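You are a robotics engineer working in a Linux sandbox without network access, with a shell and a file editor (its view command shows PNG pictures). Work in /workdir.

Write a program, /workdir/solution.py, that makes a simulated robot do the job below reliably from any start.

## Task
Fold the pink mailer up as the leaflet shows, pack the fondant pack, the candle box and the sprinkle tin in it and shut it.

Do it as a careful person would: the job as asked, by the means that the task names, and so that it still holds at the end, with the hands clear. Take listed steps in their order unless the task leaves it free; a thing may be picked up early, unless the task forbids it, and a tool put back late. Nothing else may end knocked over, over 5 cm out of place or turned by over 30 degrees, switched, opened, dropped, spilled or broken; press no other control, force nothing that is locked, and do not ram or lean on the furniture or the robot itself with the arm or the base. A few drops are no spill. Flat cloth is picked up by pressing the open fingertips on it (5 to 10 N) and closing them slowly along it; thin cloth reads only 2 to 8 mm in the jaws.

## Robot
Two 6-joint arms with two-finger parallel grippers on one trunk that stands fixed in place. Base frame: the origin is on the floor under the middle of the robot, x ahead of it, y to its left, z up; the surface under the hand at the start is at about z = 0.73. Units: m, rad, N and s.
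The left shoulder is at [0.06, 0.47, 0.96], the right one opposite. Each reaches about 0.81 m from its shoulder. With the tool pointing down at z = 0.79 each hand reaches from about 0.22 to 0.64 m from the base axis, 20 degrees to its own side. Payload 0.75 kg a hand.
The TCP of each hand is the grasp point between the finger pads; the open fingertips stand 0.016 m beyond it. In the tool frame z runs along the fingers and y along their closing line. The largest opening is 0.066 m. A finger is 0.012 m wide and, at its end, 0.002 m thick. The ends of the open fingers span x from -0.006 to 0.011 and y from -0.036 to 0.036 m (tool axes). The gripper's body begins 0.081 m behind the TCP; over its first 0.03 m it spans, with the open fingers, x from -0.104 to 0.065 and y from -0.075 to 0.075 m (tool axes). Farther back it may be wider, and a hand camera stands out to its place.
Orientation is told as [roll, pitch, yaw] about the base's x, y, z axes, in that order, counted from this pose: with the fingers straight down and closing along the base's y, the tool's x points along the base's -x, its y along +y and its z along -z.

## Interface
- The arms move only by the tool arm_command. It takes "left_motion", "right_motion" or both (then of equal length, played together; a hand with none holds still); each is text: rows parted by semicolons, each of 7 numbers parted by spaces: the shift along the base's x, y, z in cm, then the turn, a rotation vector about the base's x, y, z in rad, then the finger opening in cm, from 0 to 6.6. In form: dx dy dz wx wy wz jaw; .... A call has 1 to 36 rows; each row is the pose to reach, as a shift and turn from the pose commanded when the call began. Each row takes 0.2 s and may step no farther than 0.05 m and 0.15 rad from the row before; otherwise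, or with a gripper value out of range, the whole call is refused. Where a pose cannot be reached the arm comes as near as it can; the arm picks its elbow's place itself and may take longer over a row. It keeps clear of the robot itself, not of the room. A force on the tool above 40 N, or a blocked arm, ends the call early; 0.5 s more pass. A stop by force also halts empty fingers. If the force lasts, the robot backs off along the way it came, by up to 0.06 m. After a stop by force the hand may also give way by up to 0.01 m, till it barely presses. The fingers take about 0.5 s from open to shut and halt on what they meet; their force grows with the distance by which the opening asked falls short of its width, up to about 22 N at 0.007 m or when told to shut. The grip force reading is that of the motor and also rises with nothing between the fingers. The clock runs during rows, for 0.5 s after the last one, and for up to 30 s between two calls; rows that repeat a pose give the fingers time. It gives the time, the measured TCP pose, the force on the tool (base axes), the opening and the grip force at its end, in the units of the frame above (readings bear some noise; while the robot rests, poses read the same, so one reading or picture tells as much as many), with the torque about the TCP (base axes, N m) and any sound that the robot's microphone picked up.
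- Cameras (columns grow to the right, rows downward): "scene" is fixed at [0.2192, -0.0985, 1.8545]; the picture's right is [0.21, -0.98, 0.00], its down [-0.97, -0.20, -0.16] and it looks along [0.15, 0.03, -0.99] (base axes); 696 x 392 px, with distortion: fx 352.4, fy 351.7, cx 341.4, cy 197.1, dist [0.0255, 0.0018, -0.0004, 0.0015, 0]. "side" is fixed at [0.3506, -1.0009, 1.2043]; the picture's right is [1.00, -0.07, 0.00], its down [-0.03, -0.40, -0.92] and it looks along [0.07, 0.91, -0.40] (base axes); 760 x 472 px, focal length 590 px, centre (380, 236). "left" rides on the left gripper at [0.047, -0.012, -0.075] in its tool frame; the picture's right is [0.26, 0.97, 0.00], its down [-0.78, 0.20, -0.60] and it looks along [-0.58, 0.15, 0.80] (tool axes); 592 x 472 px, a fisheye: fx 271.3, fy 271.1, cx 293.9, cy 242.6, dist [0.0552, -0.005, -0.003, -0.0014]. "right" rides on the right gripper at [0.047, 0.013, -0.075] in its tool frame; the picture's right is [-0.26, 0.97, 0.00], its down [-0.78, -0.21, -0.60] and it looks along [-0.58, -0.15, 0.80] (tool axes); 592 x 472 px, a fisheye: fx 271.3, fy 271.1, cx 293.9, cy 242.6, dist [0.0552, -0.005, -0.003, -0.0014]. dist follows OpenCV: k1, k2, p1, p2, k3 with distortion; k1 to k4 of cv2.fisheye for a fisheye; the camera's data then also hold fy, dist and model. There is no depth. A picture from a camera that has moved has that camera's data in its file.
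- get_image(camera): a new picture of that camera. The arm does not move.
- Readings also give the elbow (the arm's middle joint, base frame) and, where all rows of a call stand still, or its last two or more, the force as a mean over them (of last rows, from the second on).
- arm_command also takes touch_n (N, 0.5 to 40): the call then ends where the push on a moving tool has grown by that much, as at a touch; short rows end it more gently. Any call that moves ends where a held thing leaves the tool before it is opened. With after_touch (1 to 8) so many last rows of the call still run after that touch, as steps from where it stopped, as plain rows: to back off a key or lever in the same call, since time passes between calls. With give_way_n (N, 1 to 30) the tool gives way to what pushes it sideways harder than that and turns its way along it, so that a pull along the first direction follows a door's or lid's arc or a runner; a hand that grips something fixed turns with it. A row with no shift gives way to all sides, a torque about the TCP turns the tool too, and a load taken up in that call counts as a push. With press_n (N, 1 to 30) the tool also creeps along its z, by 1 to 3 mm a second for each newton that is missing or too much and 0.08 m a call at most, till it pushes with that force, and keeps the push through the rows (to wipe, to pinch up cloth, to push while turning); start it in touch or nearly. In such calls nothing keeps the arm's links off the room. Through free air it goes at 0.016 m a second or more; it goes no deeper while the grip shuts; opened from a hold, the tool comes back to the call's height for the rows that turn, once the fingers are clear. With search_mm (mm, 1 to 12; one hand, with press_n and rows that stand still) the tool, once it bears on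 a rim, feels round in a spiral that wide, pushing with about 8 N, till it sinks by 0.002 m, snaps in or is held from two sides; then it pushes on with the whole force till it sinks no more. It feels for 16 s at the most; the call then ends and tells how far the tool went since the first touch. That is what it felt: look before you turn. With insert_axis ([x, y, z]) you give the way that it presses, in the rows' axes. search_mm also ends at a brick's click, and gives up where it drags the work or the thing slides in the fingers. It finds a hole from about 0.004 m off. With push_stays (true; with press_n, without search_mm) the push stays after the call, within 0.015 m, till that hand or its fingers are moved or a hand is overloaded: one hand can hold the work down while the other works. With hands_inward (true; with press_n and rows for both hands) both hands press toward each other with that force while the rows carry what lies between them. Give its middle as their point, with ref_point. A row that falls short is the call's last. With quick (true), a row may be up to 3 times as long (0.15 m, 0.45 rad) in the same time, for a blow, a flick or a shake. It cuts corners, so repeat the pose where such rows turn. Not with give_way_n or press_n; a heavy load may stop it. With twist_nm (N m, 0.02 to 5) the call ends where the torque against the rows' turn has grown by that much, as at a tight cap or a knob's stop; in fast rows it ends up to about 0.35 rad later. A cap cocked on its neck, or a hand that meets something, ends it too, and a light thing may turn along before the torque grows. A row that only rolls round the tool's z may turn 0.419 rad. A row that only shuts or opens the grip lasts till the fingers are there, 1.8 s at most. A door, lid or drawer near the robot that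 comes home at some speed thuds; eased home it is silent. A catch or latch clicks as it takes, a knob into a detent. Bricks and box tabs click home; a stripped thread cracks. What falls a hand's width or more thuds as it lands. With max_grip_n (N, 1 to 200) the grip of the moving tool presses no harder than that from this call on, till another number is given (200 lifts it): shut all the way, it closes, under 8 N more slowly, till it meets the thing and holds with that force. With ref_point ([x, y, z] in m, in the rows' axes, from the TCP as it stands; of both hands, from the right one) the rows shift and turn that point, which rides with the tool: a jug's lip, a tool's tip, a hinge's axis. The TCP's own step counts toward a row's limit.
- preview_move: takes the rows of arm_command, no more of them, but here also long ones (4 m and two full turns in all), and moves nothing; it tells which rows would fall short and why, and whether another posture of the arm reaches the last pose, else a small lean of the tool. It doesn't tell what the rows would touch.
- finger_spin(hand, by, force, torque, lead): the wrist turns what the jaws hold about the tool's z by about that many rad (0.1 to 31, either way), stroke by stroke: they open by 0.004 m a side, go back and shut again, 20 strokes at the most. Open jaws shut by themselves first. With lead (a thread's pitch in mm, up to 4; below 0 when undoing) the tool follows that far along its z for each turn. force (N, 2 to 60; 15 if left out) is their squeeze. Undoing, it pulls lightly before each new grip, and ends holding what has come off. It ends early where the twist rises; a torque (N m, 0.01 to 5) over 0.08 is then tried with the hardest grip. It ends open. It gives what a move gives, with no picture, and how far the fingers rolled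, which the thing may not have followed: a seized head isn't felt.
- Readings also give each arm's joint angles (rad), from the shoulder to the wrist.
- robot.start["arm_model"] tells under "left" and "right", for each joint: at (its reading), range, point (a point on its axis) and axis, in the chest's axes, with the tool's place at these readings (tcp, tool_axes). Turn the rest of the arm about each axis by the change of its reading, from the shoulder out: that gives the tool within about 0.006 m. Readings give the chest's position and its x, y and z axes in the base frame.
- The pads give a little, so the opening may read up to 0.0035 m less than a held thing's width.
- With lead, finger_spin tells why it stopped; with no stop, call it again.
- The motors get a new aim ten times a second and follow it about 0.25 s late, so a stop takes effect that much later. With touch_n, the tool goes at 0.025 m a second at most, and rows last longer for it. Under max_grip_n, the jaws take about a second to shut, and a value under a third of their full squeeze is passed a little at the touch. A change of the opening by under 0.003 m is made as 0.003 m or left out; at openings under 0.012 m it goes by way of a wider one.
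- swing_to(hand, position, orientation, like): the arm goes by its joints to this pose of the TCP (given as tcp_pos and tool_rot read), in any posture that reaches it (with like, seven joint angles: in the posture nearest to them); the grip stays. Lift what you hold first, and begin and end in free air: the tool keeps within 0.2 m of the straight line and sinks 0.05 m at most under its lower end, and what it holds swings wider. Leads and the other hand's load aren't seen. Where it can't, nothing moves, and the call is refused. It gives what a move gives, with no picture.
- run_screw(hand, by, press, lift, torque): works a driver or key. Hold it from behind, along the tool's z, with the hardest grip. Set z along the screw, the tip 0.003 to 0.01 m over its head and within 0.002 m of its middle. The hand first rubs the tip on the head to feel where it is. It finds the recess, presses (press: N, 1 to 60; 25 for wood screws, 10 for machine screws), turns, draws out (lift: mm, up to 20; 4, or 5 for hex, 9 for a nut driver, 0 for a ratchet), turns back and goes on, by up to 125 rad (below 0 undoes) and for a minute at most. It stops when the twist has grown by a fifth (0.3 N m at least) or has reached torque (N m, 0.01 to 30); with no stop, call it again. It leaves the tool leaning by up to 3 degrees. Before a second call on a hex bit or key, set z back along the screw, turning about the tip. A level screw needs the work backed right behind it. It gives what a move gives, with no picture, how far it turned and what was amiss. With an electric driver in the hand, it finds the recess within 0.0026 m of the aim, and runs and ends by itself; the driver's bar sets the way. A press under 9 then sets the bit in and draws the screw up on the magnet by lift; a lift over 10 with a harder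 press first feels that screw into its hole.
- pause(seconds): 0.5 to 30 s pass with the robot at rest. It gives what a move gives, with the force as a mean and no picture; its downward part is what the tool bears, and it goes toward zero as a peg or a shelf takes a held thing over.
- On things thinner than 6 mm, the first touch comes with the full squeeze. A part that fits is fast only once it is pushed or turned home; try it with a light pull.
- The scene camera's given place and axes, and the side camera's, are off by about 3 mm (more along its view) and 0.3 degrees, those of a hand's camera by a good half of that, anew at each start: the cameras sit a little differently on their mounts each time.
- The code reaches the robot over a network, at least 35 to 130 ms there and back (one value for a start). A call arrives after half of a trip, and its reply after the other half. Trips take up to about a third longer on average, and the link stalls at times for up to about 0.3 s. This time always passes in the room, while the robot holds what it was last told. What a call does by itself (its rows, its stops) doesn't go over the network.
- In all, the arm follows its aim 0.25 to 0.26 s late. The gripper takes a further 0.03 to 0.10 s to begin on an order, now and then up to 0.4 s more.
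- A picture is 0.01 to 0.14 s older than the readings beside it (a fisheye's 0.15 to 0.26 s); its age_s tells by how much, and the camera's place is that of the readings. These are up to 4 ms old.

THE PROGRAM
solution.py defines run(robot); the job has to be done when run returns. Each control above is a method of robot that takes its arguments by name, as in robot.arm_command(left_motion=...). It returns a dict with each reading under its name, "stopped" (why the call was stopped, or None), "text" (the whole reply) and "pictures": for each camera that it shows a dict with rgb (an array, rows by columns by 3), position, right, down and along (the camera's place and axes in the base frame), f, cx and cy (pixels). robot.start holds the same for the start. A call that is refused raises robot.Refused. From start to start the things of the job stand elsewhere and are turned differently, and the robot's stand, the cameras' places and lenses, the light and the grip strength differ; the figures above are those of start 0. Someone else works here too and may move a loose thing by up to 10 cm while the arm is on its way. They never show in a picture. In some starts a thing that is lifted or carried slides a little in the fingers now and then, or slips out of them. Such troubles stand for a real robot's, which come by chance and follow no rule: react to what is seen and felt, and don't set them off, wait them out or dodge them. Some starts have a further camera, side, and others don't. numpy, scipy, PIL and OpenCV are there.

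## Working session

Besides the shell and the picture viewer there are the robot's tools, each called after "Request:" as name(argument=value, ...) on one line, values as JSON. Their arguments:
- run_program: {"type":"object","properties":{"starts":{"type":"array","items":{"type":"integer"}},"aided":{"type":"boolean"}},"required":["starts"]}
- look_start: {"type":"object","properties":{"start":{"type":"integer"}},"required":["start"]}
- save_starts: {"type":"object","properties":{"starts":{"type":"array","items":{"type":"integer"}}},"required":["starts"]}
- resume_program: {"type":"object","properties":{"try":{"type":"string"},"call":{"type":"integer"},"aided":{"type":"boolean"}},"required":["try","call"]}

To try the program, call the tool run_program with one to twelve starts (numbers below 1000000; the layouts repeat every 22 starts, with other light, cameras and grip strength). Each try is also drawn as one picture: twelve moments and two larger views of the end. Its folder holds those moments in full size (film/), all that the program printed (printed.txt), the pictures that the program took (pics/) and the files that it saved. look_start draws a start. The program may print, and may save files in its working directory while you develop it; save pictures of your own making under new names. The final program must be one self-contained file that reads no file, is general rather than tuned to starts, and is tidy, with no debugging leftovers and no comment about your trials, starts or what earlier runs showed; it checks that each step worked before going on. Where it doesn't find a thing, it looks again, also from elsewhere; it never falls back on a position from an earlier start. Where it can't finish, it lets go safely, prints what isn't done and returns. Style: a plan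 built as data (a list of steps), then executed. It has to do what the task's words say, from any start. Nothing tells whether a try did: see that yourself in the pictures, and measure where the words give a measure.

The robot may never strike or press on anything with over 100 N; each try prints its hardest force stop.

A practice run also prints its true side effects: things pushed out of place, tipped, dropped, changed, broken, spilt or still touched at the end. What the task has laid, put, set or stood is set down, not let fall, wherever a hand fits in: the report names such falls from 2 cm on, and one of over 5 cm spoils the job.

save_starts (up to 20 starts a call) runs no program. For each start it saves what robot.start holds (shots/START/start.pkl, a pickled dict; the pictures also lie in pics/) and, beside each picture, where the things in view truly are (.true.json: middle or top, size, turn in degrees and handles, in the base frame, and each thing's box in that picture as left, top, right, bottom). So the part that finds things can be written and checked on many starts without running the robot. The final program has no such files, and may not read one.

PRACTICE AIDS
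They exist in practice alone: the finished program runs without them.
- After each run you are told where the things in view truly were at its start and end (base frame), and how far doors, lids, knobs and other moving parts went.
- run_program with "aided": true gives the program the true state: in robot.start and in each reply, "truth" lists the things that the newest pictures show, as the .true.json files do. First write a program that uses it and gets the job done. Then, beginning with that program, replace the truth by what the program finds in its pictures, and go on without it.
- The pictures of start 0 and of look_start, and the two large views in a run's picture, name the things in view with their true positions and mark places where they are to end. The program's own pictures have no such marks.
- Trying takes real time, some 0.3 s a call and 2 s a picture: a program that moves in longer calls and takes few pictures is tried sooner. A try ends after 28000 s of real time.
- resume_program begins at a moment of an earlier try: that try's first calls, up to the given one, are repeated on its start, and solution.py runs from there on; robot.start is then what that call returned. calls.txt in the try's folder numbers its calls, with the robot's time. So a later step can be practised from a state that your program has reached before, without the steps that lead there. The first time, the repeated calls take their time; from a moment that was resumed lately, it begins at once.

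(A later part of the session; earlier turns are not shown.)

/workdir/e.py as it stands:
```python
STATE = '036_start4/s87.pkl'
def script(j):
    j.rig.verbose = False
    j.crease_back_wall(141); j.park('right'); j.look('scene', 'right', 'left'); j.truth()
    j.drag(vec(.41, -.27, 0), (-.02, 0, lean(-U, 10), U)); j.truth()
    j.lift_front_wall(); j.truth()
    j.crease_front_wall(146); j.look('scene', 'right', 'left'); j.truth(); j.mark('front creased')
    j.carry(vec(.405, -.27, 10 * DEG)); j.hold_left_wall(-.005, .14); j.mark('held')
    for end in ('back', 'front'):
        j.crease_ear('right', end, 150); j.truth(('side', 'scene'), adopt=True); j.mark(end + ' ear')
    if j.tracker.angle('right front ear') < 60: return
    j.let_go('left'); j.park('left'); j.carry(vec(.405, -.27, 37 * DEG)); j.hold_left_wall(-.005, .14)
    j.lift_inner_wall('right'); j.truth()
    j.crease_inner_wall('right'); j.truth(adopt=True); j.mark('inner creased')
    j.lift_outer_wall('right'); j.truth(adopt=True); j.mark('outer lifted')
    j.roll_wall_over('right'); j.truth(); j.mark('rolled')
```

View /workdir/v/a.png

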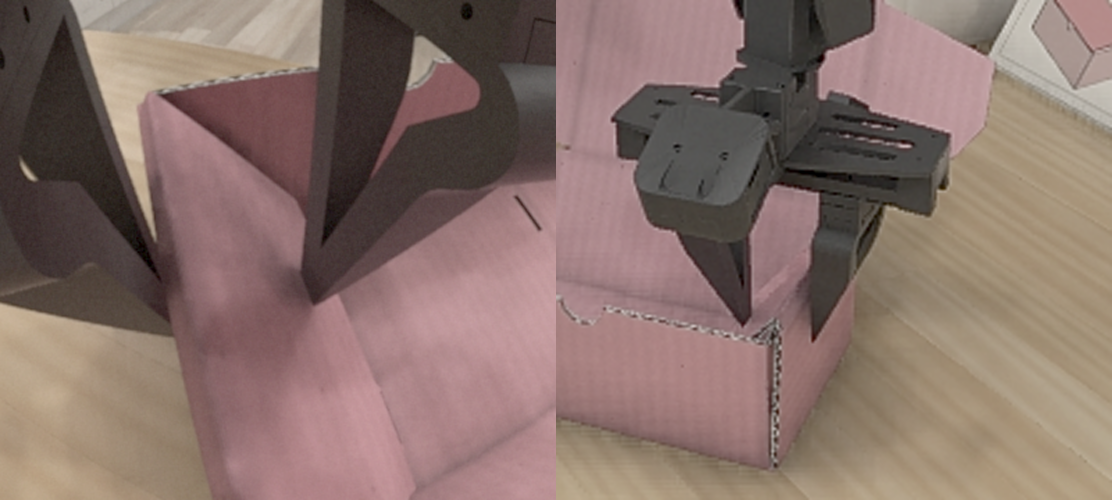

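```bash
cd /workdir && ls && wc -l src/* e.py
```

```text
__pycache__
an1.py
an2.py
an3.py
build.sh
build0.sh
build1.sh
c1.py
c2.py
camlib.py
chk.py
crop.py
e.py
feas.py
film.py
fit0.py
kin.py
last.sh
lay.py
lib0.py
lib1.py
lib2.py
log.txt
mock.py
model.py
mont.py
o2.py
o3.py
o_b.txt
o_f.txt
off.py
opt.py
opt_ear.py
ov.py
pics
rec.pkl
runs
shots
solution.py
src
start0
t1.py
t2.py
t3.py
top.py
v
   82 src/dev.py
  223 src/p1.py
  218 src/p2.py
  222 src/p3.py
  366 src/p4.py
   16 e.py
 1127 total
```

```bash
cd /workdir && cat src/p1.py src/p2.py
```

```text
"""Folds the pink mailer up, packs the three goods in it and shuts it.

Places on the mailer are given in its own frame: u towards the lid, v to its left, w up from the table.
"""
import math
from collections import namedtuple

import cv2
import numpy as np
from scipy.ndimage import map_coordinates
from scipy.spatial.transform import Rotation

DEG = math.pi / 180
TABLE = 0.730
HALF = 0.0014                                   # half the card's thickness
OPEN = 0.066
TIP = np.array([0.004, 0, 0.016])               # midway between the fingertips, in the tool frame
DOWN = np.diag([-1.0, 1, -1])
U, V, W = np.eye(3)
ZERO = np.zeros(3)
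HANDS = ('left', 'right')


class Failed(Exception):
    """A step could not be brought about."""


# ---------------------------------------------------------------- geometry

def vec(*values):
    return np.array(values, float)


def unit(v):
    return np.asarray(v, float) / np.linalg.norm(v)


def cos_sin(degrees):
    return math.cos(degrees * DEG), math.sin(degrees * DEG)


def turn(axis, angle):
    """The rotation about a unit axis."""
    k = np.array([[0, -axis[2], axis[1]], [axis[2], 0, -axis[0]], [-axis[1], axis[0], 0]])
    return np.eye(3) + math.sin(angle) * k + (1 - math.cos(angle)) * k @ k


def from_rotvec(v):
    return Rotation.from_rotvec(v).as_matrix()


def to_rotvec(rot):
    return Rotation.from_matrix(rot).as_rotvec()


def nearest_rotation(columns):
    a, _, b = np.linalg.svd(np.array(columns, float).T)
    return a @ b


def lean(towards, degrees):
    """The direction that leans from the vertical towards a level one."""
    c, s = cos_sin(degrees)
    return c * W + s * unit(towards)


def tool_axes(wrist, eye):
    """The tool's orientation with the wrist, and the camera, to these sides of the fingertips."""
    z = -unit(wrist)
    x = unit(eye - z * (eye @ z))
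    return np.c_[x, np.cross(z, x), z]


# ---------------------------------------------------------------- the blank

def blank_panels():
    """Name: (parent, a point of the crease, its axis, outline), as the blank lies flat."""
    def box(u0, u1, v0, v1):
        return [(u0, v0), (u1, v0), (u1, v1), (u0, v1)]

    def corner(v, first):
        return [(0.292 + 0.022 * c, v + 0.022 * s) for c, s in (cos_sin(first + 30 * k) for k in range(4))]

    ear = np.array([(.0625, .09), (.0625, .141), (.066, .145), (.114, .145), (.128, .12), (.1305, .09)])
    wing = np.array([(.135, .082), (.139, .102), (.148, .117), (.162, .131), (.183, .146), (.218, .146), (.24, .082)])
    inner = np.array([(-.0565, .173), (.0565, .173), (.054, .2445), (-.054, .2445)])
    tuck = [(.2467, -.078)] + corner(-.056, -90) + corner(.056, 0) + [(.2467, .078)]
    panels = {'base': (None, ZERO, V, box(-.059, .059, -.093, .093)),
              'front': ('base', -.059 * U, V, box(-.132, -.059, -.09, .09)),
              'back': ('base', .059 * U, -V, box(.059, .132, -.09, .09)),
              'lid': ('back', .132 * U, -V, box(.132, .2467, -.082, .082)),
              'tuck': ('lid', .2467 * U, -V, tuck)}
    for side, s in (('left', 1), ('right', -1)):
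        panels.update({
            side + ' front ear': ('front', s * .09 * V, s * U, ear * (-1, s)),
            side + ' back ear': ('back', s * .09 * V, s * U, ear * (1, s)),
            side + ' wing': ('lid', s * .082 * V, s * U, wing * (1, s)),
            side + ' outer': ('base', s * .093 * V, s * U, box(-.0598, .0598, s * .093, s * .1663)),
            side + ' top': (side + ' outer', s * .1663 * V, s * U, box(-.0565, .0565, s * .1663, s * .173)),
            side + ' inner': (side + ' top', s * .173 * V, s * U, inner * (1, s))})
    return panels


class Blank:
    """The blank as jointed slabs. Its state is x, y, z, yaw, pitch, roll and the angle of each crease."""

    def __init__(self):
        self.panels = blank_panels()
        self.names = list(self.panels)
        self.index = {name: 5 + k for k, name in enumerate(self.names) if k}
        self.size = 5 + len(self.names)
        self.moved_by = np.zeros((len(self.names), self.size))
        self.planes = np.tile([0, 0, 1, HALF], (len(self.names), 12, 1))
        self.planes[:, 1, 2] = -1
        self.plane_is_cut = np.zeros((len(self.names), 12), bool)
        samples = []
        for k, (name, (parent, _, _, outline)) in enumerate(self.panels.items()):
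            self.moved_by[k, :6] = 1
            if parent:
                self.moved_by[k] = self.moved_by[self.names.index(parent)]
                self.moved_by[k, 5 + k] = 1
            creases = [(p, axis) for n, (owner, p, axis, _) in self.panels.items() if owner and name in (n, owner)]
            corners = np.c_[np.array(outline), np.zeros(len(outline))]
            for e, (a, b) in enumerate(zip(corners, np.roll(corners, -1, 0))):
                out = np.cross(unit(b - a), W)
                out *= np.sign(out @ (a - corners.mean(0)))
                cut = all(np.linalg.norm(np.cross((a + b) / 2 - p, axis)) > 1e-4 for p, axis in creases)
                self.planes[k, 2 + e] = *out, out @ a
                self.plane_is_cut[k, 2 + e] = cut
                count = max(1, int(np.linalg.norm(b - a) / 0.004))
                for point in a + (b - a) * (np.arange(count)[:, None] + 0.5) / count:
                    if not (point[0] < -.13 and abs(point[1]) < .012):      # the thumb notch
                        samples.append((k, point, out))
        self.owner, self.points, self.outward = (np.array(column) for column in zip(*samples))

    def place(self, x):
        """Each panel's rotation and shift, and the twist (axis, shift at the origin) of each state variable."""
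        rot, origin = np.eye(3), x[:3]
        twists = [np.r_[ZERO, axis] for axis in np.eye(3)]
        for axis, angle in zip((W, V, U), x[3:6]):
            twists.append(np.r_[rot @ axis, np.cross(origin, rot @ axis)])
            rot = rot @ turn(axis, angle)
        rots, shifts = [rot], [origin]
        for name in self.names[1:]:
            parent, point, axis, _ = self.panels[name]
            rot, shift = rots[self.names.index(parent)], shifts[self.names.index(parent)]
            fold = turn(axis, x[self.index[name]])
            twists.append(np.r_[rot @ axis, np.cross(rot @ point + shift, rot @ axis)])
            rots.append(rot @ fold)
            shifts.append(shift + rot @ (point - fold @ point))
        return np.array(rots), np.array(shifts), np.array(twists)

    def cast(self, rots, shifts, origin, rays):
        """How far each ray goes till it meets the card, and whether it meets a pink face there."""
        depth, pink = np.full(len(rays), np.inf), np.zeros(len(rays), bool)
        for planes, is_cut, rot, shift in zip(self.planes, self.plane_is_cut, rots, shifts):
            slope = rays @ (rot @ planes[:, :3].T) + 1e-12
            reach = (planes[:, 3] - planes[:, :3] @ ((origin - shift) @ rot)) / slope
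            entries = np.where(slope < 0, reach, -np.inf)
            entry = entries.max(1)
            hit = (entry > 0) & (entry < np.where(slope > 0, reach, np.inf).min(1)) & (entry < depth)
            depth[hit], pink[hit] = entry[hit], ~is_cut[entries[hit].argmax(1)]
        return depth, pink


BLANK = Blank()


# ---------------------------------------------------------------- the arms

class Chain:
    """The kinematics of one arm."""
    JOINTS = [0, 1, 3, 4, 5, 6]

    def __init__(self, model, chest):
        self.home, self.points, self.axes, self.limits = (
            np.array(model[key], float)[self.JOINTS] for key in ('at', 'point', 'axis', 'range'))
        self.points += chest
        self.axes /= np.linalg.norm(self.axes, axis=1)[:, None]
        self.tcp, self.rot = np.array(model['tcp']) + chest, nearest_rotation(model['tool_axes'])

    def joints(self, q):
        """The TCP, the tool's axes, and each joint's point and axis."""
        rot, shift, points, axes = np.eye(3), ZERO, [], []
        for point, axis, angle in zip(self.points, self.axes, q - self.home):
            points.append(rot @ point + shift)
            axes.append(rot @ axis)
            step = turn(axis, angle)
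            rot, shift = rot @ step, shift + rot @ (point - step @ point)
        return rot @ self.tcp + shift, rot @ self.rot, np.array(points), np.array(axes)

    def forward(self, q):
        return self.joints(q)[:2]

    def jacobian(self, q):
        tcp, rot, points, axes = self.joints(q)
        return tcp, rot, np.vstack([np.cross(axes, tcp - points).T, axes.T])

    def inverse(self, tcp, rot, q, damping=1e-5, steps=40):
        q = np.array(q, float)
        for _ in range(steps):
            now, rot_now, jac = self.jacobian(q)
            error = np.r_[tcp - now, to_rotvec(rot @ rot_now.T)]
            if np.abs(error).max() < 1e-5:
                break
            step = jac.T @ np.linalg.solve(jac @ jac.T + damping * np.eye(6), error)
            q += step * min(1, 0.4 / np.abs(step).max())
        return q

    def posture(self, tcp, rot):
        """Joint angles for a pose, elbow up and wrist bent forward; None if it is out of reach."""
        wrist = tcp - 0.2 * rot[:, 2] - self.points[1]
        ahead = self.points[4] - self.points[1]
        waist = self.home[0] + math.atan2(wrist[1], wrist[0]) - math.atan2(ahead[1], ahead[0])
        for roll in (0, 2, -2):
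            q = self.inverse(tcp, rot, [waist, 0.4, 1.3, 0, 1.3, waist + roll], 1e-4, 80)
            if q[4] < 0:
                q[3:] = q[3] + math.pi, -q[4], q[5] + math.pi
            q = self.inverse(tcp, rot, (q + math.pi) % (2 * math.pi) - math.pi)
            within = np.all(q > self.limits[:, 0]) and np.all(q < self.limits[:, 1])
            if within and np.linalg.norm(self.forward(q)[0] - tcp) < 1e-3:
                return q
        return None


# ---------------------------------------------------------------- seeing

class View:
    """One picture, with what is needed to match the blank to it."""

    def __init__(self, camera, picture, arm=None):
        self.camera, self.picture, self.rgb = camera, picture, picture['rgb']
        self.rot = nearest_rotation([picture[key] for key in ('right', 'down', 'along')])
        self.position = np.array(picture['position'], float)
        self.chain = arm and arm.chain
        if arm:                                 # a hand's camera is kept in the tool frame
            self.q = arm.q.copy()
            self.rot, self.position = arm.rot.T @ self.rot, arm.rot.T @ (self.position - arm.tcp)
        colour = cv2.GaussianBlur(self.rgb.astype(np.float32), (0, 0), 0.7) + 4
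        self.light = colour.mean(2)
        self.pinkness = (colour[..., 0] + colour[..., 2] - 2 * colour[..., 1]) / (3 * self.light)
        pink = (self.pinkness > 0.09) & (self.light > 60)
        level = np.percentile(self.light[pink], 75) if pink.sum() > 200 else 150
        dark = cv2.morphologyEx((self.light < 0.42 * level).astype(np.uint8), cv2.MORPH_OPEN, np.ones((7, 7), np.uint8))
        self.hidden = cv2.dilate(dark, np.ones((5, 5), np.uint8))

    def pixels(self, local):
        """Where points given in the camera's frame show."""
        p = self.picture
        x, y, z = np.moveaxis(local, -1, 0)
        if p.get('model') == 'fisheye':
            r = np.hypot(x, y) + 1e-12
            angle = np.arctan2(r, z)
            scale = angle * np.polyval([*p['dist'][::-1], 1], np.minimum(angle, 1.3) ** 2) / r
            a, b = scale * x, scale * y
        else:
            a, b = x / z, y / z
            if 'dist' in p:
                k1, k2, p1, p2, k3 = p['dist']
                r2 = a * a + b * b
                scale = np.polyval([k3, k2, k1, 1], r2)
                a, b = (a * scale + 2 * p1 * a * b + p2 * (r2 + 2 * a * a),
                        b * scale + p1 * (r2 + 2 * b * b) + 2 * p2 * a * b)
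        return np.stack([p['f'] * a + p['cx'], p.get('fy', p['f']) * b + p['cy']], -1)

    def rays(self, pixels):
        """The unit rays through pixels, in the camera's frame."""
        p = self.picture
        guess = (pixels - (p['cx'], p['cy'])) / p['f']
        for _ in range(6):
            r = np.linalg.norm(guess, axis=-1, keepdims=True) + 1e-12
            angle = r if p.get('model') == 'fisheye' else np.arctan(r)
            rays = np.concatenate([guess / r * np.sin(angle), np.cos(angle)], -1)
            guess = guess + 0.9 * (pixels - self.pixels(rays)) / p['f']
        return rays

    def sample(self, image, pixels, outside):
        return map_coordinates(image, [pixels[..., 1], pixels[..., 0]], order=1, cval=outside, output=np.float32)


class Tracker:
    """A Kalman filter over the blank's state, the arms' joint offsets and the cameras' mounting errors."""

    def __init__(self):
        n = BLANK.size
        self.offsets = {'left': slice(n, n + 6), 'right': slice(n + 6, n + 12)}
        self.mounts = {name: slice(n + 12 + 6 * k, n + 18 + 6 * k) for k, name in enumerate((*HANDS, 'scene'))}
        self.x = np.zeros(n + 30)
        self.x[2] = TABLE + HALF
        self.cov = np.diag(np.r_[.02, .02, 2e-4, .1, 2e-3, 2e-3, [3e-3] * (n - 6), ([.015] * 3 + [.04] * 3) * 2,
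                                 ([.0015] * 3 + [.003] * 3) * 2, [.003, .003, .006], [.005] * 3] ** 2)

    def angle(self, panel):
        return self.x[BLANK.index[panel]] / DEG

    def doubt(self, panel):
        return math.sqrt(self.cov[BLANK.index[panel], BLANK.index[panel]]) / DEG

    def reset(self, i, value, spread):
        self.x[i], self.cov[i], self.cov[:, i] = value, 0, 0
        self.cov[i, i] = spread ** 2

    def expect(self, panel, degrees, spread):
        self.reset(BLANK.index[panel], degrees * DEG, spread * DEG)

    def loosen(self, shift=0.0, yaw=0.0, panels=(), degrees=0.0):
        """Allows for the blank's having slid, turned or bent by about that much."""
        self.cov[[0, 1, 3], [0, 1, 3]] += vec(shift, shift, yaw * DEG) ** 2
        for panel, i in BLANK.index.items():
            self.cov[i, i] += ((degrees if panel in panels else 1) * DEG) ** 2

    def arm_moved(self, hand):
        self.cov[self.offsets[hand], self.offsets[hand]] += np.eye(6) * 0.003 ** 2

    def calibrate(self, view):
        """Finds how a hand's camera is mounted, from the outline of the open fingers."""
        def shown(places, error):
            return view.pixels((places - view.position - error[:3]) @ from_rotvec(error[3:]) @ view.rot)

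        edges = [((-.0009, .0325, .0152), (.01, 0, 0)), ((-.0009, .0325, .0152), (-.0031, 0, -.018)),
                 ((.0091, .0336, .0152), (.0039, .0059, -.017))]
        corner, way = (np.repeat(np.r_[a, np.multiply(a, (1, -1, 1))], 4, 0) for a in zip(*edges))
        points = corner + way * np.tile([.2, .4, .6, .8], 6)[:, None]
        middle = np.sign(points) * (0, .034, 0) + (.005, 0, .008)
        mount = self.mounts[view.camera]
        error, prior = np.zeros(6), np.linalg.inv(self.cov[mount, mount])
        for span in (14, 14, 8, 4, 3):
            pixels = shown(points, error)
            normal = (shown(points + 0.01 * way, error) - pixels)[:, ::-1] * (1, -1)
            normal *= (np.sign(np.sum(normal * (pixels - shown(middle, error)), 1)) / np.linalg.norm(normal, axis=1))[:, None]
            jac = np.stack([np.sum(normal * (shown(points, error + d) - pixels), 1) for d in 1e-5 * np.eye(6)], 1) / 1e-5
            steps = np.arange(-span, span, 0.25)
            light = view.sample(view.light, pixels[:, None] + steps[:, None] * normal[:, None], 0)
            rise = light[:, 6:] - light[:, :-6]
            off = steps[3:-3][rise.argmax(1)]
            weight = (rise.max(1) > 15) / (1 + (3 * off / span) ** 2)
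            info = prior + jac.T * weight @ jac
            error += np.linalg.solve(info, jac.T @ (weight * off) - prior @ error)
        self.x[mount], self.cov[mount, mount] = error, np.linalg.inv(info)

    def touch(self, arm, point, height):
        """Takes in that a point of the tool is at this height."""
        tcp, rot, jac = arm.chain.jacobian(arm.q + arm.offsets)
        row = np.zeros(len(self.x))
        row[self.offsets[arm.name]] = jac[2] + np.cross(rot @ point, W) @ jac[3:]
        gain = self.cov @ row / (row @ self.cov @ row + 0.0004 ** 2)
        self.x += gain * (height - (tcp + rot @ point)[2])
        self.cov -= np.outer(gain, row @ self.cov)

    def camera(self, view, x=None):
        """The camera's true axes and place, and the twist that each state variable gives it."""
        x = self.x if x is None else x
        twists, origin, frame = np.zeros((len(x), 6)), ZERO, np.eye(3)
        if view.chain:
            origin, frame, points, axes = view.chain.joints(view.q + x[self.offsets[view.camera]])
            twists[self.offsets[view.camera]] = np.c_[axes, np.cross(points, axes)]
        error = x[self.mounts[view.camera]]
        position = origin + frame @ (view.position + error[:3])
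        twists[self.mounts[view.camera]] = np.block([[0 * frame, frame.T], [frame.T, np.cross(position, frame.T)]])
        return frame @ from_rotvec(error[3:]) @ view.rot, position, twists

    def outline(self, view, x):
        """The pixels where pink should end, the outward direction there, and how the state moves them along it."""
        rots, shifts, twists = BLANK.place(x)
        cam, origin, cam_twists = self.camera(view, x)
        rot = rots[BLANK.owner]
        points = np.einsum('nij,nj->ni', rot, BLANK.points) + shifts[BLANK.owner]
        outward, face = np.einsum('nij,nj->ni', rot, BLANK.outward), rot[:, :, 2]
        points += face * HALF * np.sign(np.sum(face * (origin - points), 1))[:, None]
        local = (points - origin) @ cam
        pixels = view.pixels(local)
        slope = np.stack([view.pixels(local + 1e-5 * axis) - pixels for axis in cam], -1) / 1e-5
        along = np.einsum('nij,nj->ni', slope, np.cross(face, outward))
        normal = along[:, ::-1] * (1, -1) / np.linalg.norm(along, axis=1, keepdims=True)
        normal *= np.sign(np.einsum('ni,nij,nj->n', normal, slope, outward))[:, None]
        size = view.rgb.shape[1::-1]
        ids = np.flatnonzero((local[:, 2] > 0.02) & np.all((pixels > 4) & (pixels < np.array(size) - 5), 1))
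        probes = np.concatenate([pixels[ids] + k * normal[ids] for k in (-2.5, -0.4, 1, 2.5)])
        depth, pink = (a.reshape(4, -1) for a in BLANK.cast(rots, shifts, origin, view.rays(probes) @ cam.T))
        in_sight = depth[1] > np.linalg.norm(local[ids], axis=1) - 0.008
        ids = ids[in_sight & pink[0] & pink[1] & ~pink[2] & ~pink[3]]
        gradient = np.einsum('ni,nij->nj', normal[ids], slope[ids])
        lever = np.c_[np.cross(points[ids], gradient), gradient]
        jac = -lever @ cam_twists.T
        jac[:, :BLANK.size] = lever @ twists.T * BLANK.moved_by[BLANK.owner[ids]]
        return pixels[ids], normal[ids], jac, BLANK.owner[ids]

    def match(self, view, x, share):
        """Seeks the edge of the pink near each outline pixel: how far off it is, and how far it was sought."""
        pixels, normal, jac, owner = self.outline(view, x)
        span = np.clip(2.5 * share * np.sqrt(np.sum(jac @ self.cov * jac, 1)), 3, 40)
        steps = np.arange(-2 * int(span.max(initial=3)) - 4, 2 * int(span.max(initial=3)) + 5) / 2
        line = pixels[:, None] + steps[:, None] * normal[:, None]
        pink, hidden = view.sample(view.pinkness, line, 0), view.sample(view.hidden, line, 1) > 0
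        drop, steep = pink[:, :-8] - pink[:, 8:], pink[:, 3:-5] - pink[:, 5:-3]
        steps = steps[4:-4]
        good = (drop > 0.05) & (pink[:, :-8] > 0.07) & ~hidden[:, :-8] & ~hidden[:, 8:] & (abs(steps) <= span[:, None])
        score = good * (drop + 2 * steep) * (1 - 0.3 * (steps / span[:, None]) ** 2)
        shown = ~hidden[:, hidden.shape[1] // 2]
        return np.where(score.max(1) > 0, steps[score.argmax(1)], np.nan), span, jac, owner, shown

    def update(self, *views):
        """Fits the state to pictures. Gives the count of outline points that should show, and of those that fit."""
        prior, x = np.linalg.inv(self.cov), self.x.copy()
        for share in (1, 0.7, 0.5, 0.3, 0.2, 0.1, 0.05, 0):
            off, span, jac, owner, shown = (np.concatenate(a) for a in zip(*(self.match(v, x, share) for v in views)))
            found = ~np.isnan(off)
            step = np.zeros(len(x))
            for _ in range(4):
                scale = span[found] / 3
                weight = 1 / (1 + ((off[found] - jac[found] @ step) / scale) ** 2) ** 2 / (4 * scale)
                info = prior + jac[found].T * weight @ jac[found]
                step = np.linalg.solve(info, jac[found].T @ (weight * off[found]) + prior @ (self.x - x))
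            x += step
        self.x, self.cov = x, np.linalg.inv(info)
        return (np.bincount(owner[chosen], minlength=len(BLANK.names)) for chosen in (shown, shown & (abs(off) < 1.6)))

    def search(self, view):
        """Finds the blank anywhere on the table, folded as it is known to be. Gives how well it fits (0 to 1)."""
        cam, origin, _ = self.camera(view)
        cell = 0.005
        grid = np.stack(np.meshgrid(np.arange(-.15, .95, cell), np.arange(-.85, .55, cell), [TABLE], indexing='ij'), -1)[:, :, 0]
        pixels = view.pixels((grid - origin) @ cam)
        vote = np.where(view.sample(view.pinkness, pixels, 0) > 0.06, 1, -1) * (view.sample(view.hidden, pixels, 1) == 0)
        best = (-np.inf, None)
        for yaw in np.arange(-90, 91, 3) * DEG:
            x = self.x.copy()
            x[3] = yaw
            rots, shifts, _ = BLANK.place(x)
            shape = np.zeros((141, 141), np.uint8)
            for (_, _, _, outline), rot, shift in zip(BLANK.panels.values(), rots, shifts):
                rays = np.array(outline) @ rot[:, :2].T + shift - origin
                flat = (origin + rays * (TABLE - origin[2]) / rays[:, 2:] - x[:3])[:, 1::-1]
                cv2.fillConvexPoly(shape, np.round(flat / cell + 70).astype(np.int32), 1)
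            rim = cv2.dilate(shape, np.ones((9, 9), np.uint8))
            scores = cv2.matchTemplate(vote.astype(np.float32), 2 * shape.astype(np.float32) - rim, cv2.TM_CCORR) / rim.sum()
            row, column = np.unravel_index(scores.argmax(), scores.shape)
            best = max(best, (scores.max(), (*grid[row + 70, column + 70, :2], yaw)))
        for i, value, spread in zip((0, 1, 3), best[1], (0.01, 0.01, 4 * DEG)):
            self.reset(i, value, spread)
        return best[0]
```

```bash
cd /workdir && cat src/p3.py
```

```text
# ---------------------------------------------------------------- moving

Pose = namedtuple('Pose', 'tip rot jaw push')


def pose(point, wrist, eye, jaw=0.0, push=ZERO, finger=None):
    """A hand's pose. With finger, the fingertip on that side is at the point, otherwise the middle of both."""
    rot = tool_axes(wrist, eye)
    if finger is not None:
        point = point - rot[:, 1] * np.sign(rot[:, 1] @ finger) * jaw / 2
    return Pose(point, rot, jaw, push)


def between(a, b, count):
    """So many poses from just after a up to b."""
    rotation = to_rotvec(b.rot @ a.rot.T)
    return [Pose(a.tip + f * (b.tip - a.tip), from_rotvec(f * rotation) @ a.rot, a.jaw + f * (b.jaw - a.jaw),
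                 a.push + f * (b.push - a.push)) for f in np.arange(1, count + 1) / count]


def apart(a, b):
    return np.linalg.norm(b.tip - a.tip), np.linalg.norm(to_rotvec(b.rot @ a.rot.T))


def other(hand):
    return HANDS[1 - HANDS.index(hand)]


def block(middle, half, yaw=0.0):
    """The planes (normal, offset) round an upright box."""
    normals = np.tile(np.vstack([np.eye(3), -np.eye(3)]) @ turn(W, yaw).T, (2, 1))
    return np.c_[normals, normals @ middle + np.tile(half, 4)]


class Arm:
    """One arm. It is led in true places; its orders make up for the joints' offsets, sag, friction and softness."""
    STIFFNESS = vec(75, 185, 210, 80, 120, 20)

    def __init__(self, name, start, tracker):
        self.name, self.tracker = name, tracker
        self.chain = Chain(start['arm_model'][name], np.array(start['chest position']))
        self.read(start)
        self.jaw, self.slack = self.gap, np.zeros((2, 6))
        self.rest_on_readings()

    def read(self, reply):
        self.tcp = np.array(reply[self.name + '_tcp_pos'])
        self.rot = Rotation.from_euler('xyz', reply[self.name + '_tool_rot']).as_matrix() @ DOWN
        self.q = self.chain.inverse(self.tcp, self.rot, np.array(reply[self.name + '_joint angles'])[Chain.JOINTS], 1e-3, 2)
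        self.gap, self.force = reply[self.name + '_finger_gap'], np.array(reply[self.name + '_ft_force'])

    def rest_on_readings(self):
        self.order = Pose(self.tcp, self.rot, self.jaw, ZERO)
        self.aim, self.push = self.q.copy(), ZERO
        self.heading = np.zeros(6)

    @property
    def offsets(self):
        return self.tracker.x[self.tracker.offsets[self.name]]

    def pose_at(self, q):
        tcp, rot = self.chain.forward(q + self.offsets)
        return Pose(tcp + rot @ TIP, rot, self.jaw, self.push)

    def next_order(self, goal):
        q = self.chain.inverse(goal.tip - goal.rot @ TIP, goal.rot, self.aim + self.offsets) - self.offsets
        self.heading = np.clip(self.heading + (q - self.aim) / 0.0015, -1, 1)
        self.aim, self.jaw, self.push = q, goal.jaw, goal.push
        points = self.chain.joints(q)[2]
        reach = np.linalg.norm((points[4] - points[1])[:2])
        friction = (vec(.0055, .003 + .022 * reach, .0065, .002, .002, .002) + self.slack[1]) * self.heading
        sag = vec(0, -.04 * reach, -.008, 0, 0, 0) + self.slack[0]
        load = self.chain.jacobian(q)[2].T @ np.r_[goal.push, np.cross(goal.rot @ TIP, goal.push)] / self.STIFFNESS
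        return Pose(*self.chain.forward(q + friction + sag + load), goal.jaw, ZERO)

    def learn(self, gain):
        """Puts what the free arm is off its aim down to sag and friction, half each."""
        miss = gain / 2 * np.clip(self.aim - self.q, -0.012, 0.012) * (abs(self.heading) > 0.9)
        self.slack = np.clip(self.slack + (miss, miss * self.heading), -0.012, 0.012)


class Room:
    """What one arm has to keep clear of. The arms are taken as balls, all else as convex blocks."""
    FINGER = np.array([(.004, .003, .011, .007), (.005, .006, -.002, .01), (.006, .009, -.018, .014), (.005, .012, -.038, .02),
                       (.003, .012, -.062, .027)])
    BODY = np.array([(0, y, -.096, .03) for y in (-.055, -.02, .02, .055)] + [
        (.044, 0, -.082, .034), (-.05, 0, -.105, .033), (-.082, 0, -.105, .033), (0, 0, -.14, .045), (0, 0, -.19, .045)])
    FIXED = [block((0.5, 0, 0.6), (1, 1.5, TABLE - 0.6)), block((0, 0, 0.8), (0.18, 0.6, 0.035)),
             block((0.06, 0.47, 0.9), (0.08, 0.08, 0.08)), block((0.06, -0.47, 0.9), (0.08, 0.08, 0.08)),
             block((0.9, 0, 0.7), (0.22, 1, 0.3))]

    def __init__(self, rig, hand, jaw):
        self.chain, self.jaw, mate = rig.arms[hand].chain, jaw, rig.arms[other(hand)]
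        self.mate = self.balls(mate.chain, mate.q + mate.offsets, mate.gap)
        rots, shifts, _ = BLANK.place(rig.tracker.x)
        normals = BLANK.planes[..., :3] @ rots.transpose(0, 2, 1)
        panels = np.dstack([normals, BLANK.planes[..., 3] + np.einsum('pij,pj->pi', normals, shifts)])
        self.blocks = np.array([*panels, *self.FIXED, *rig.obstacles])

    def balls(self, chain, q, jaw):
        tcp, rot, joints, _ = chain.joints(q)
        finger = self.FINGER + (0, jaw / 2, 0, 0)
        hand = np.vstack([finger, finger * (1, -1, 1, 1), self.BODY])
        forearm = np.c_[np.linspace(joints[2], joints[4], 8), [0.04] * 8]
        return np.vstack([np.c_[hand[:, :3] @ rot.T + tcp, hand[:, 3]], forearm])

    def clearance(self, q):
        balls = self.balls(self.chain, q, self.jaw)
        blocks = (self.blocks[..., :3] @ balls[:, :3].T - self.blocks[..., 3:]).max(1)
        mate = np.linalg.norm(self.mate[:, None, :3] - balls[:, :3], axis=2) - self.mate[:, 3:]
        return (np.vstack([blocks, mate]) - balls[:, 3]).min()

    def route(self, start, goal):
        """A short chain of postures with free ways between them."""
        def free(a, b):
            return all(self.clearance(q) > need for q in np.linspace(a, b, 2 + int(abs(b - a).max() / 0.03))[1:-1])

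        need = min(0.025, self.clearance(start), self.clearance(goal)) - 0.003
        if free(start, goal):
            return [start, goal]
        chance = np.random.default_rng(0)
        spread = vec(.5, .5, .5, .3, .4, .3) * chance.random((600, 1))
        stops = start + (goal - start) * chance.random((600, 1)) + spread * chance.standard_normal((600, 6))
        low, high = self.chain.limits.T
        stops = [q for q in stops if np.all((q > low + 0.1) & (q < high - 0.1)) and q[4] > 0.3 and self.clearance(q) > 0.03]
        stops.sort(key=lambda q: np.linalg.norm(q - start) + np.linalg.norm(q - goal))
        firsts, lasts = [], []
        for q in stops:
            from_start, to_goal = free(start, q), free(q, goal)
            if from_start and to_goal:
                return [start, q, goal]
            for a, b in [(q, b) for b in lasts[:8] if from_start] + [(a, q) for a in firsts[:8] if to_goal]:
                if free(a, b):
                    return [start, a, b, goal]
            firsts, lasts = firsts + [q] * from_start, lasts + [q] * to_goal
        raise Failed('no free way for the arm')


class Rig:
    """The robot, with the tracker that keeps its hands and the blank in one frame."""

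    def __init__(self, robot):
        self.robot, self.tracker, self.obstacles = robot, Tracker(), []
        self.arms = {hand: Arm(hand, robot.start, self.tracker) for hand in HANDS}

    def call(self, control, **arguments):
        reply = getattr(self.robot, control)(**arguments)
        if 'left_tcp_pos' in reply:
            for arm in self.arms.values():
                arm.read(reply)
        return reply

    def view(self, camera):
        return View(camera, self.call('get_image', camera=camera)['pictures'][camera], self.arms.get(camera))

    def where(self, hand):
        return self.arms[hand].pose_at(self.arms[hand].q)

    def goal(self, hand):
        return self.arms[hand].pose_at(self.arms[hand].aim)

    def move(self, hand, goals, pace=0.04, stay=0, free=False, **options):
        """Goes through the poses, by pace metres a row. A move through free air also trims the arm's bias."""
        arm, last, orders = self.arms[hand], self.goal(hand), []
        order = arm.order
        for goal in goals:
            shift, angle = apart(last, goal)
            rows = max(shift / pace, angle / 0.13, np.linalg.norm(goal.push - last.push) / 3, 0.5)
            for step in between(last, goal, math.ceil(rows)):
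                previous, order = order, arm.next_order(step)
                shift, angle = apart(previous, order)
                orders += between(previous, order, math.ceil(max(shift / 0.049, angle / 0.148, 0.5)))
            last = goal
        orders += [order] * stay
        text = ''
        while orders:
            rows = []
            while orders and len(rows) < 36 and apart(arm.order, orders[0])[1] < 2.6:
                order = orders.pop(0)
                rows.append(np.r_[100 * (order.tip - arm.order.tip), to_rotvec(order.rot @ arm.order.rot.T),
                                  np.clip(100 * order.jaw, 0, 6.6)])
            motion = ';'.join(' '.join('%.4f' % value for value in row) for row in rows)
            reply = self.call('arm_command', **{hand + '_motion': motion}, **options)
            arm.order, text = order, text + reply['text']
            if reply['stopped'] or 'out of reach' in reply['text']:
                arm.rest_on_readings()
                raise Failed('the %s arm stopped short (%s)' % (hand, reply['stopped'] or 'out of reach'))
        if free:
            arm.learn(0.5)
        self.tracker.arm_moved(hand)
        return text

    def trim(self, hand, tolerance=0.0015):
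        """Takes out what the tip, standing free, is still off its goal."""
        arm, goal = self.arms[hand], self.goal(hand)
        for _ in range(4):
            if apart(self.where(hand), goal)[0] > tolerance:
                arm.learn(0.5)
                arm.aim = arm.q.copy()
                self.move(hand, [goal], stay=1)

    def travel(self, hand, goal):
        """Goes through free air to a pose, round whatever is in the way."""
        arm = self.arms[hand]
        q = arm.chain.posture(goal.tip - goal.rot @ TIP, goal.rot)
        if q is None:
            raise Failed('the %s arm cannot reach %s' % (hand, goal.tip.round(2)))
        stops = Room(self, hand, max(arm.jaw, goal.jaw)).route(arm.aim + arm.offsets, q)
        path = [arm.pose_at(q - arm.offsets)._replace(jaw=goal.jaw, push=ZERO) for a, b in zip(stops, stops[1:])
                for q in np.linspace(a, b, 2 + int(abs(b - a).max() / 0.11))[1:]]
        self.move(hand, path, stay=2, free=True)

    def anchor(self, hand):
        """Makes the arm's commanded pose a known one."""
        arm = self.arms[hand]
        tcp, rot = arm.tcp + 0.01 * W, arm.rot
        self.call('swing_to', hand=hand, position=list(tcp), orientation=list(Rotation.from_matrix(rot @ DOWN).as_euler('xyz')),
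                  like=list(np.insert(arm.q, 2, 0)))
        arm.rest_on_readings()
        arm.order = Pose(tcp, rot, arm.jaw, ZERO)
```

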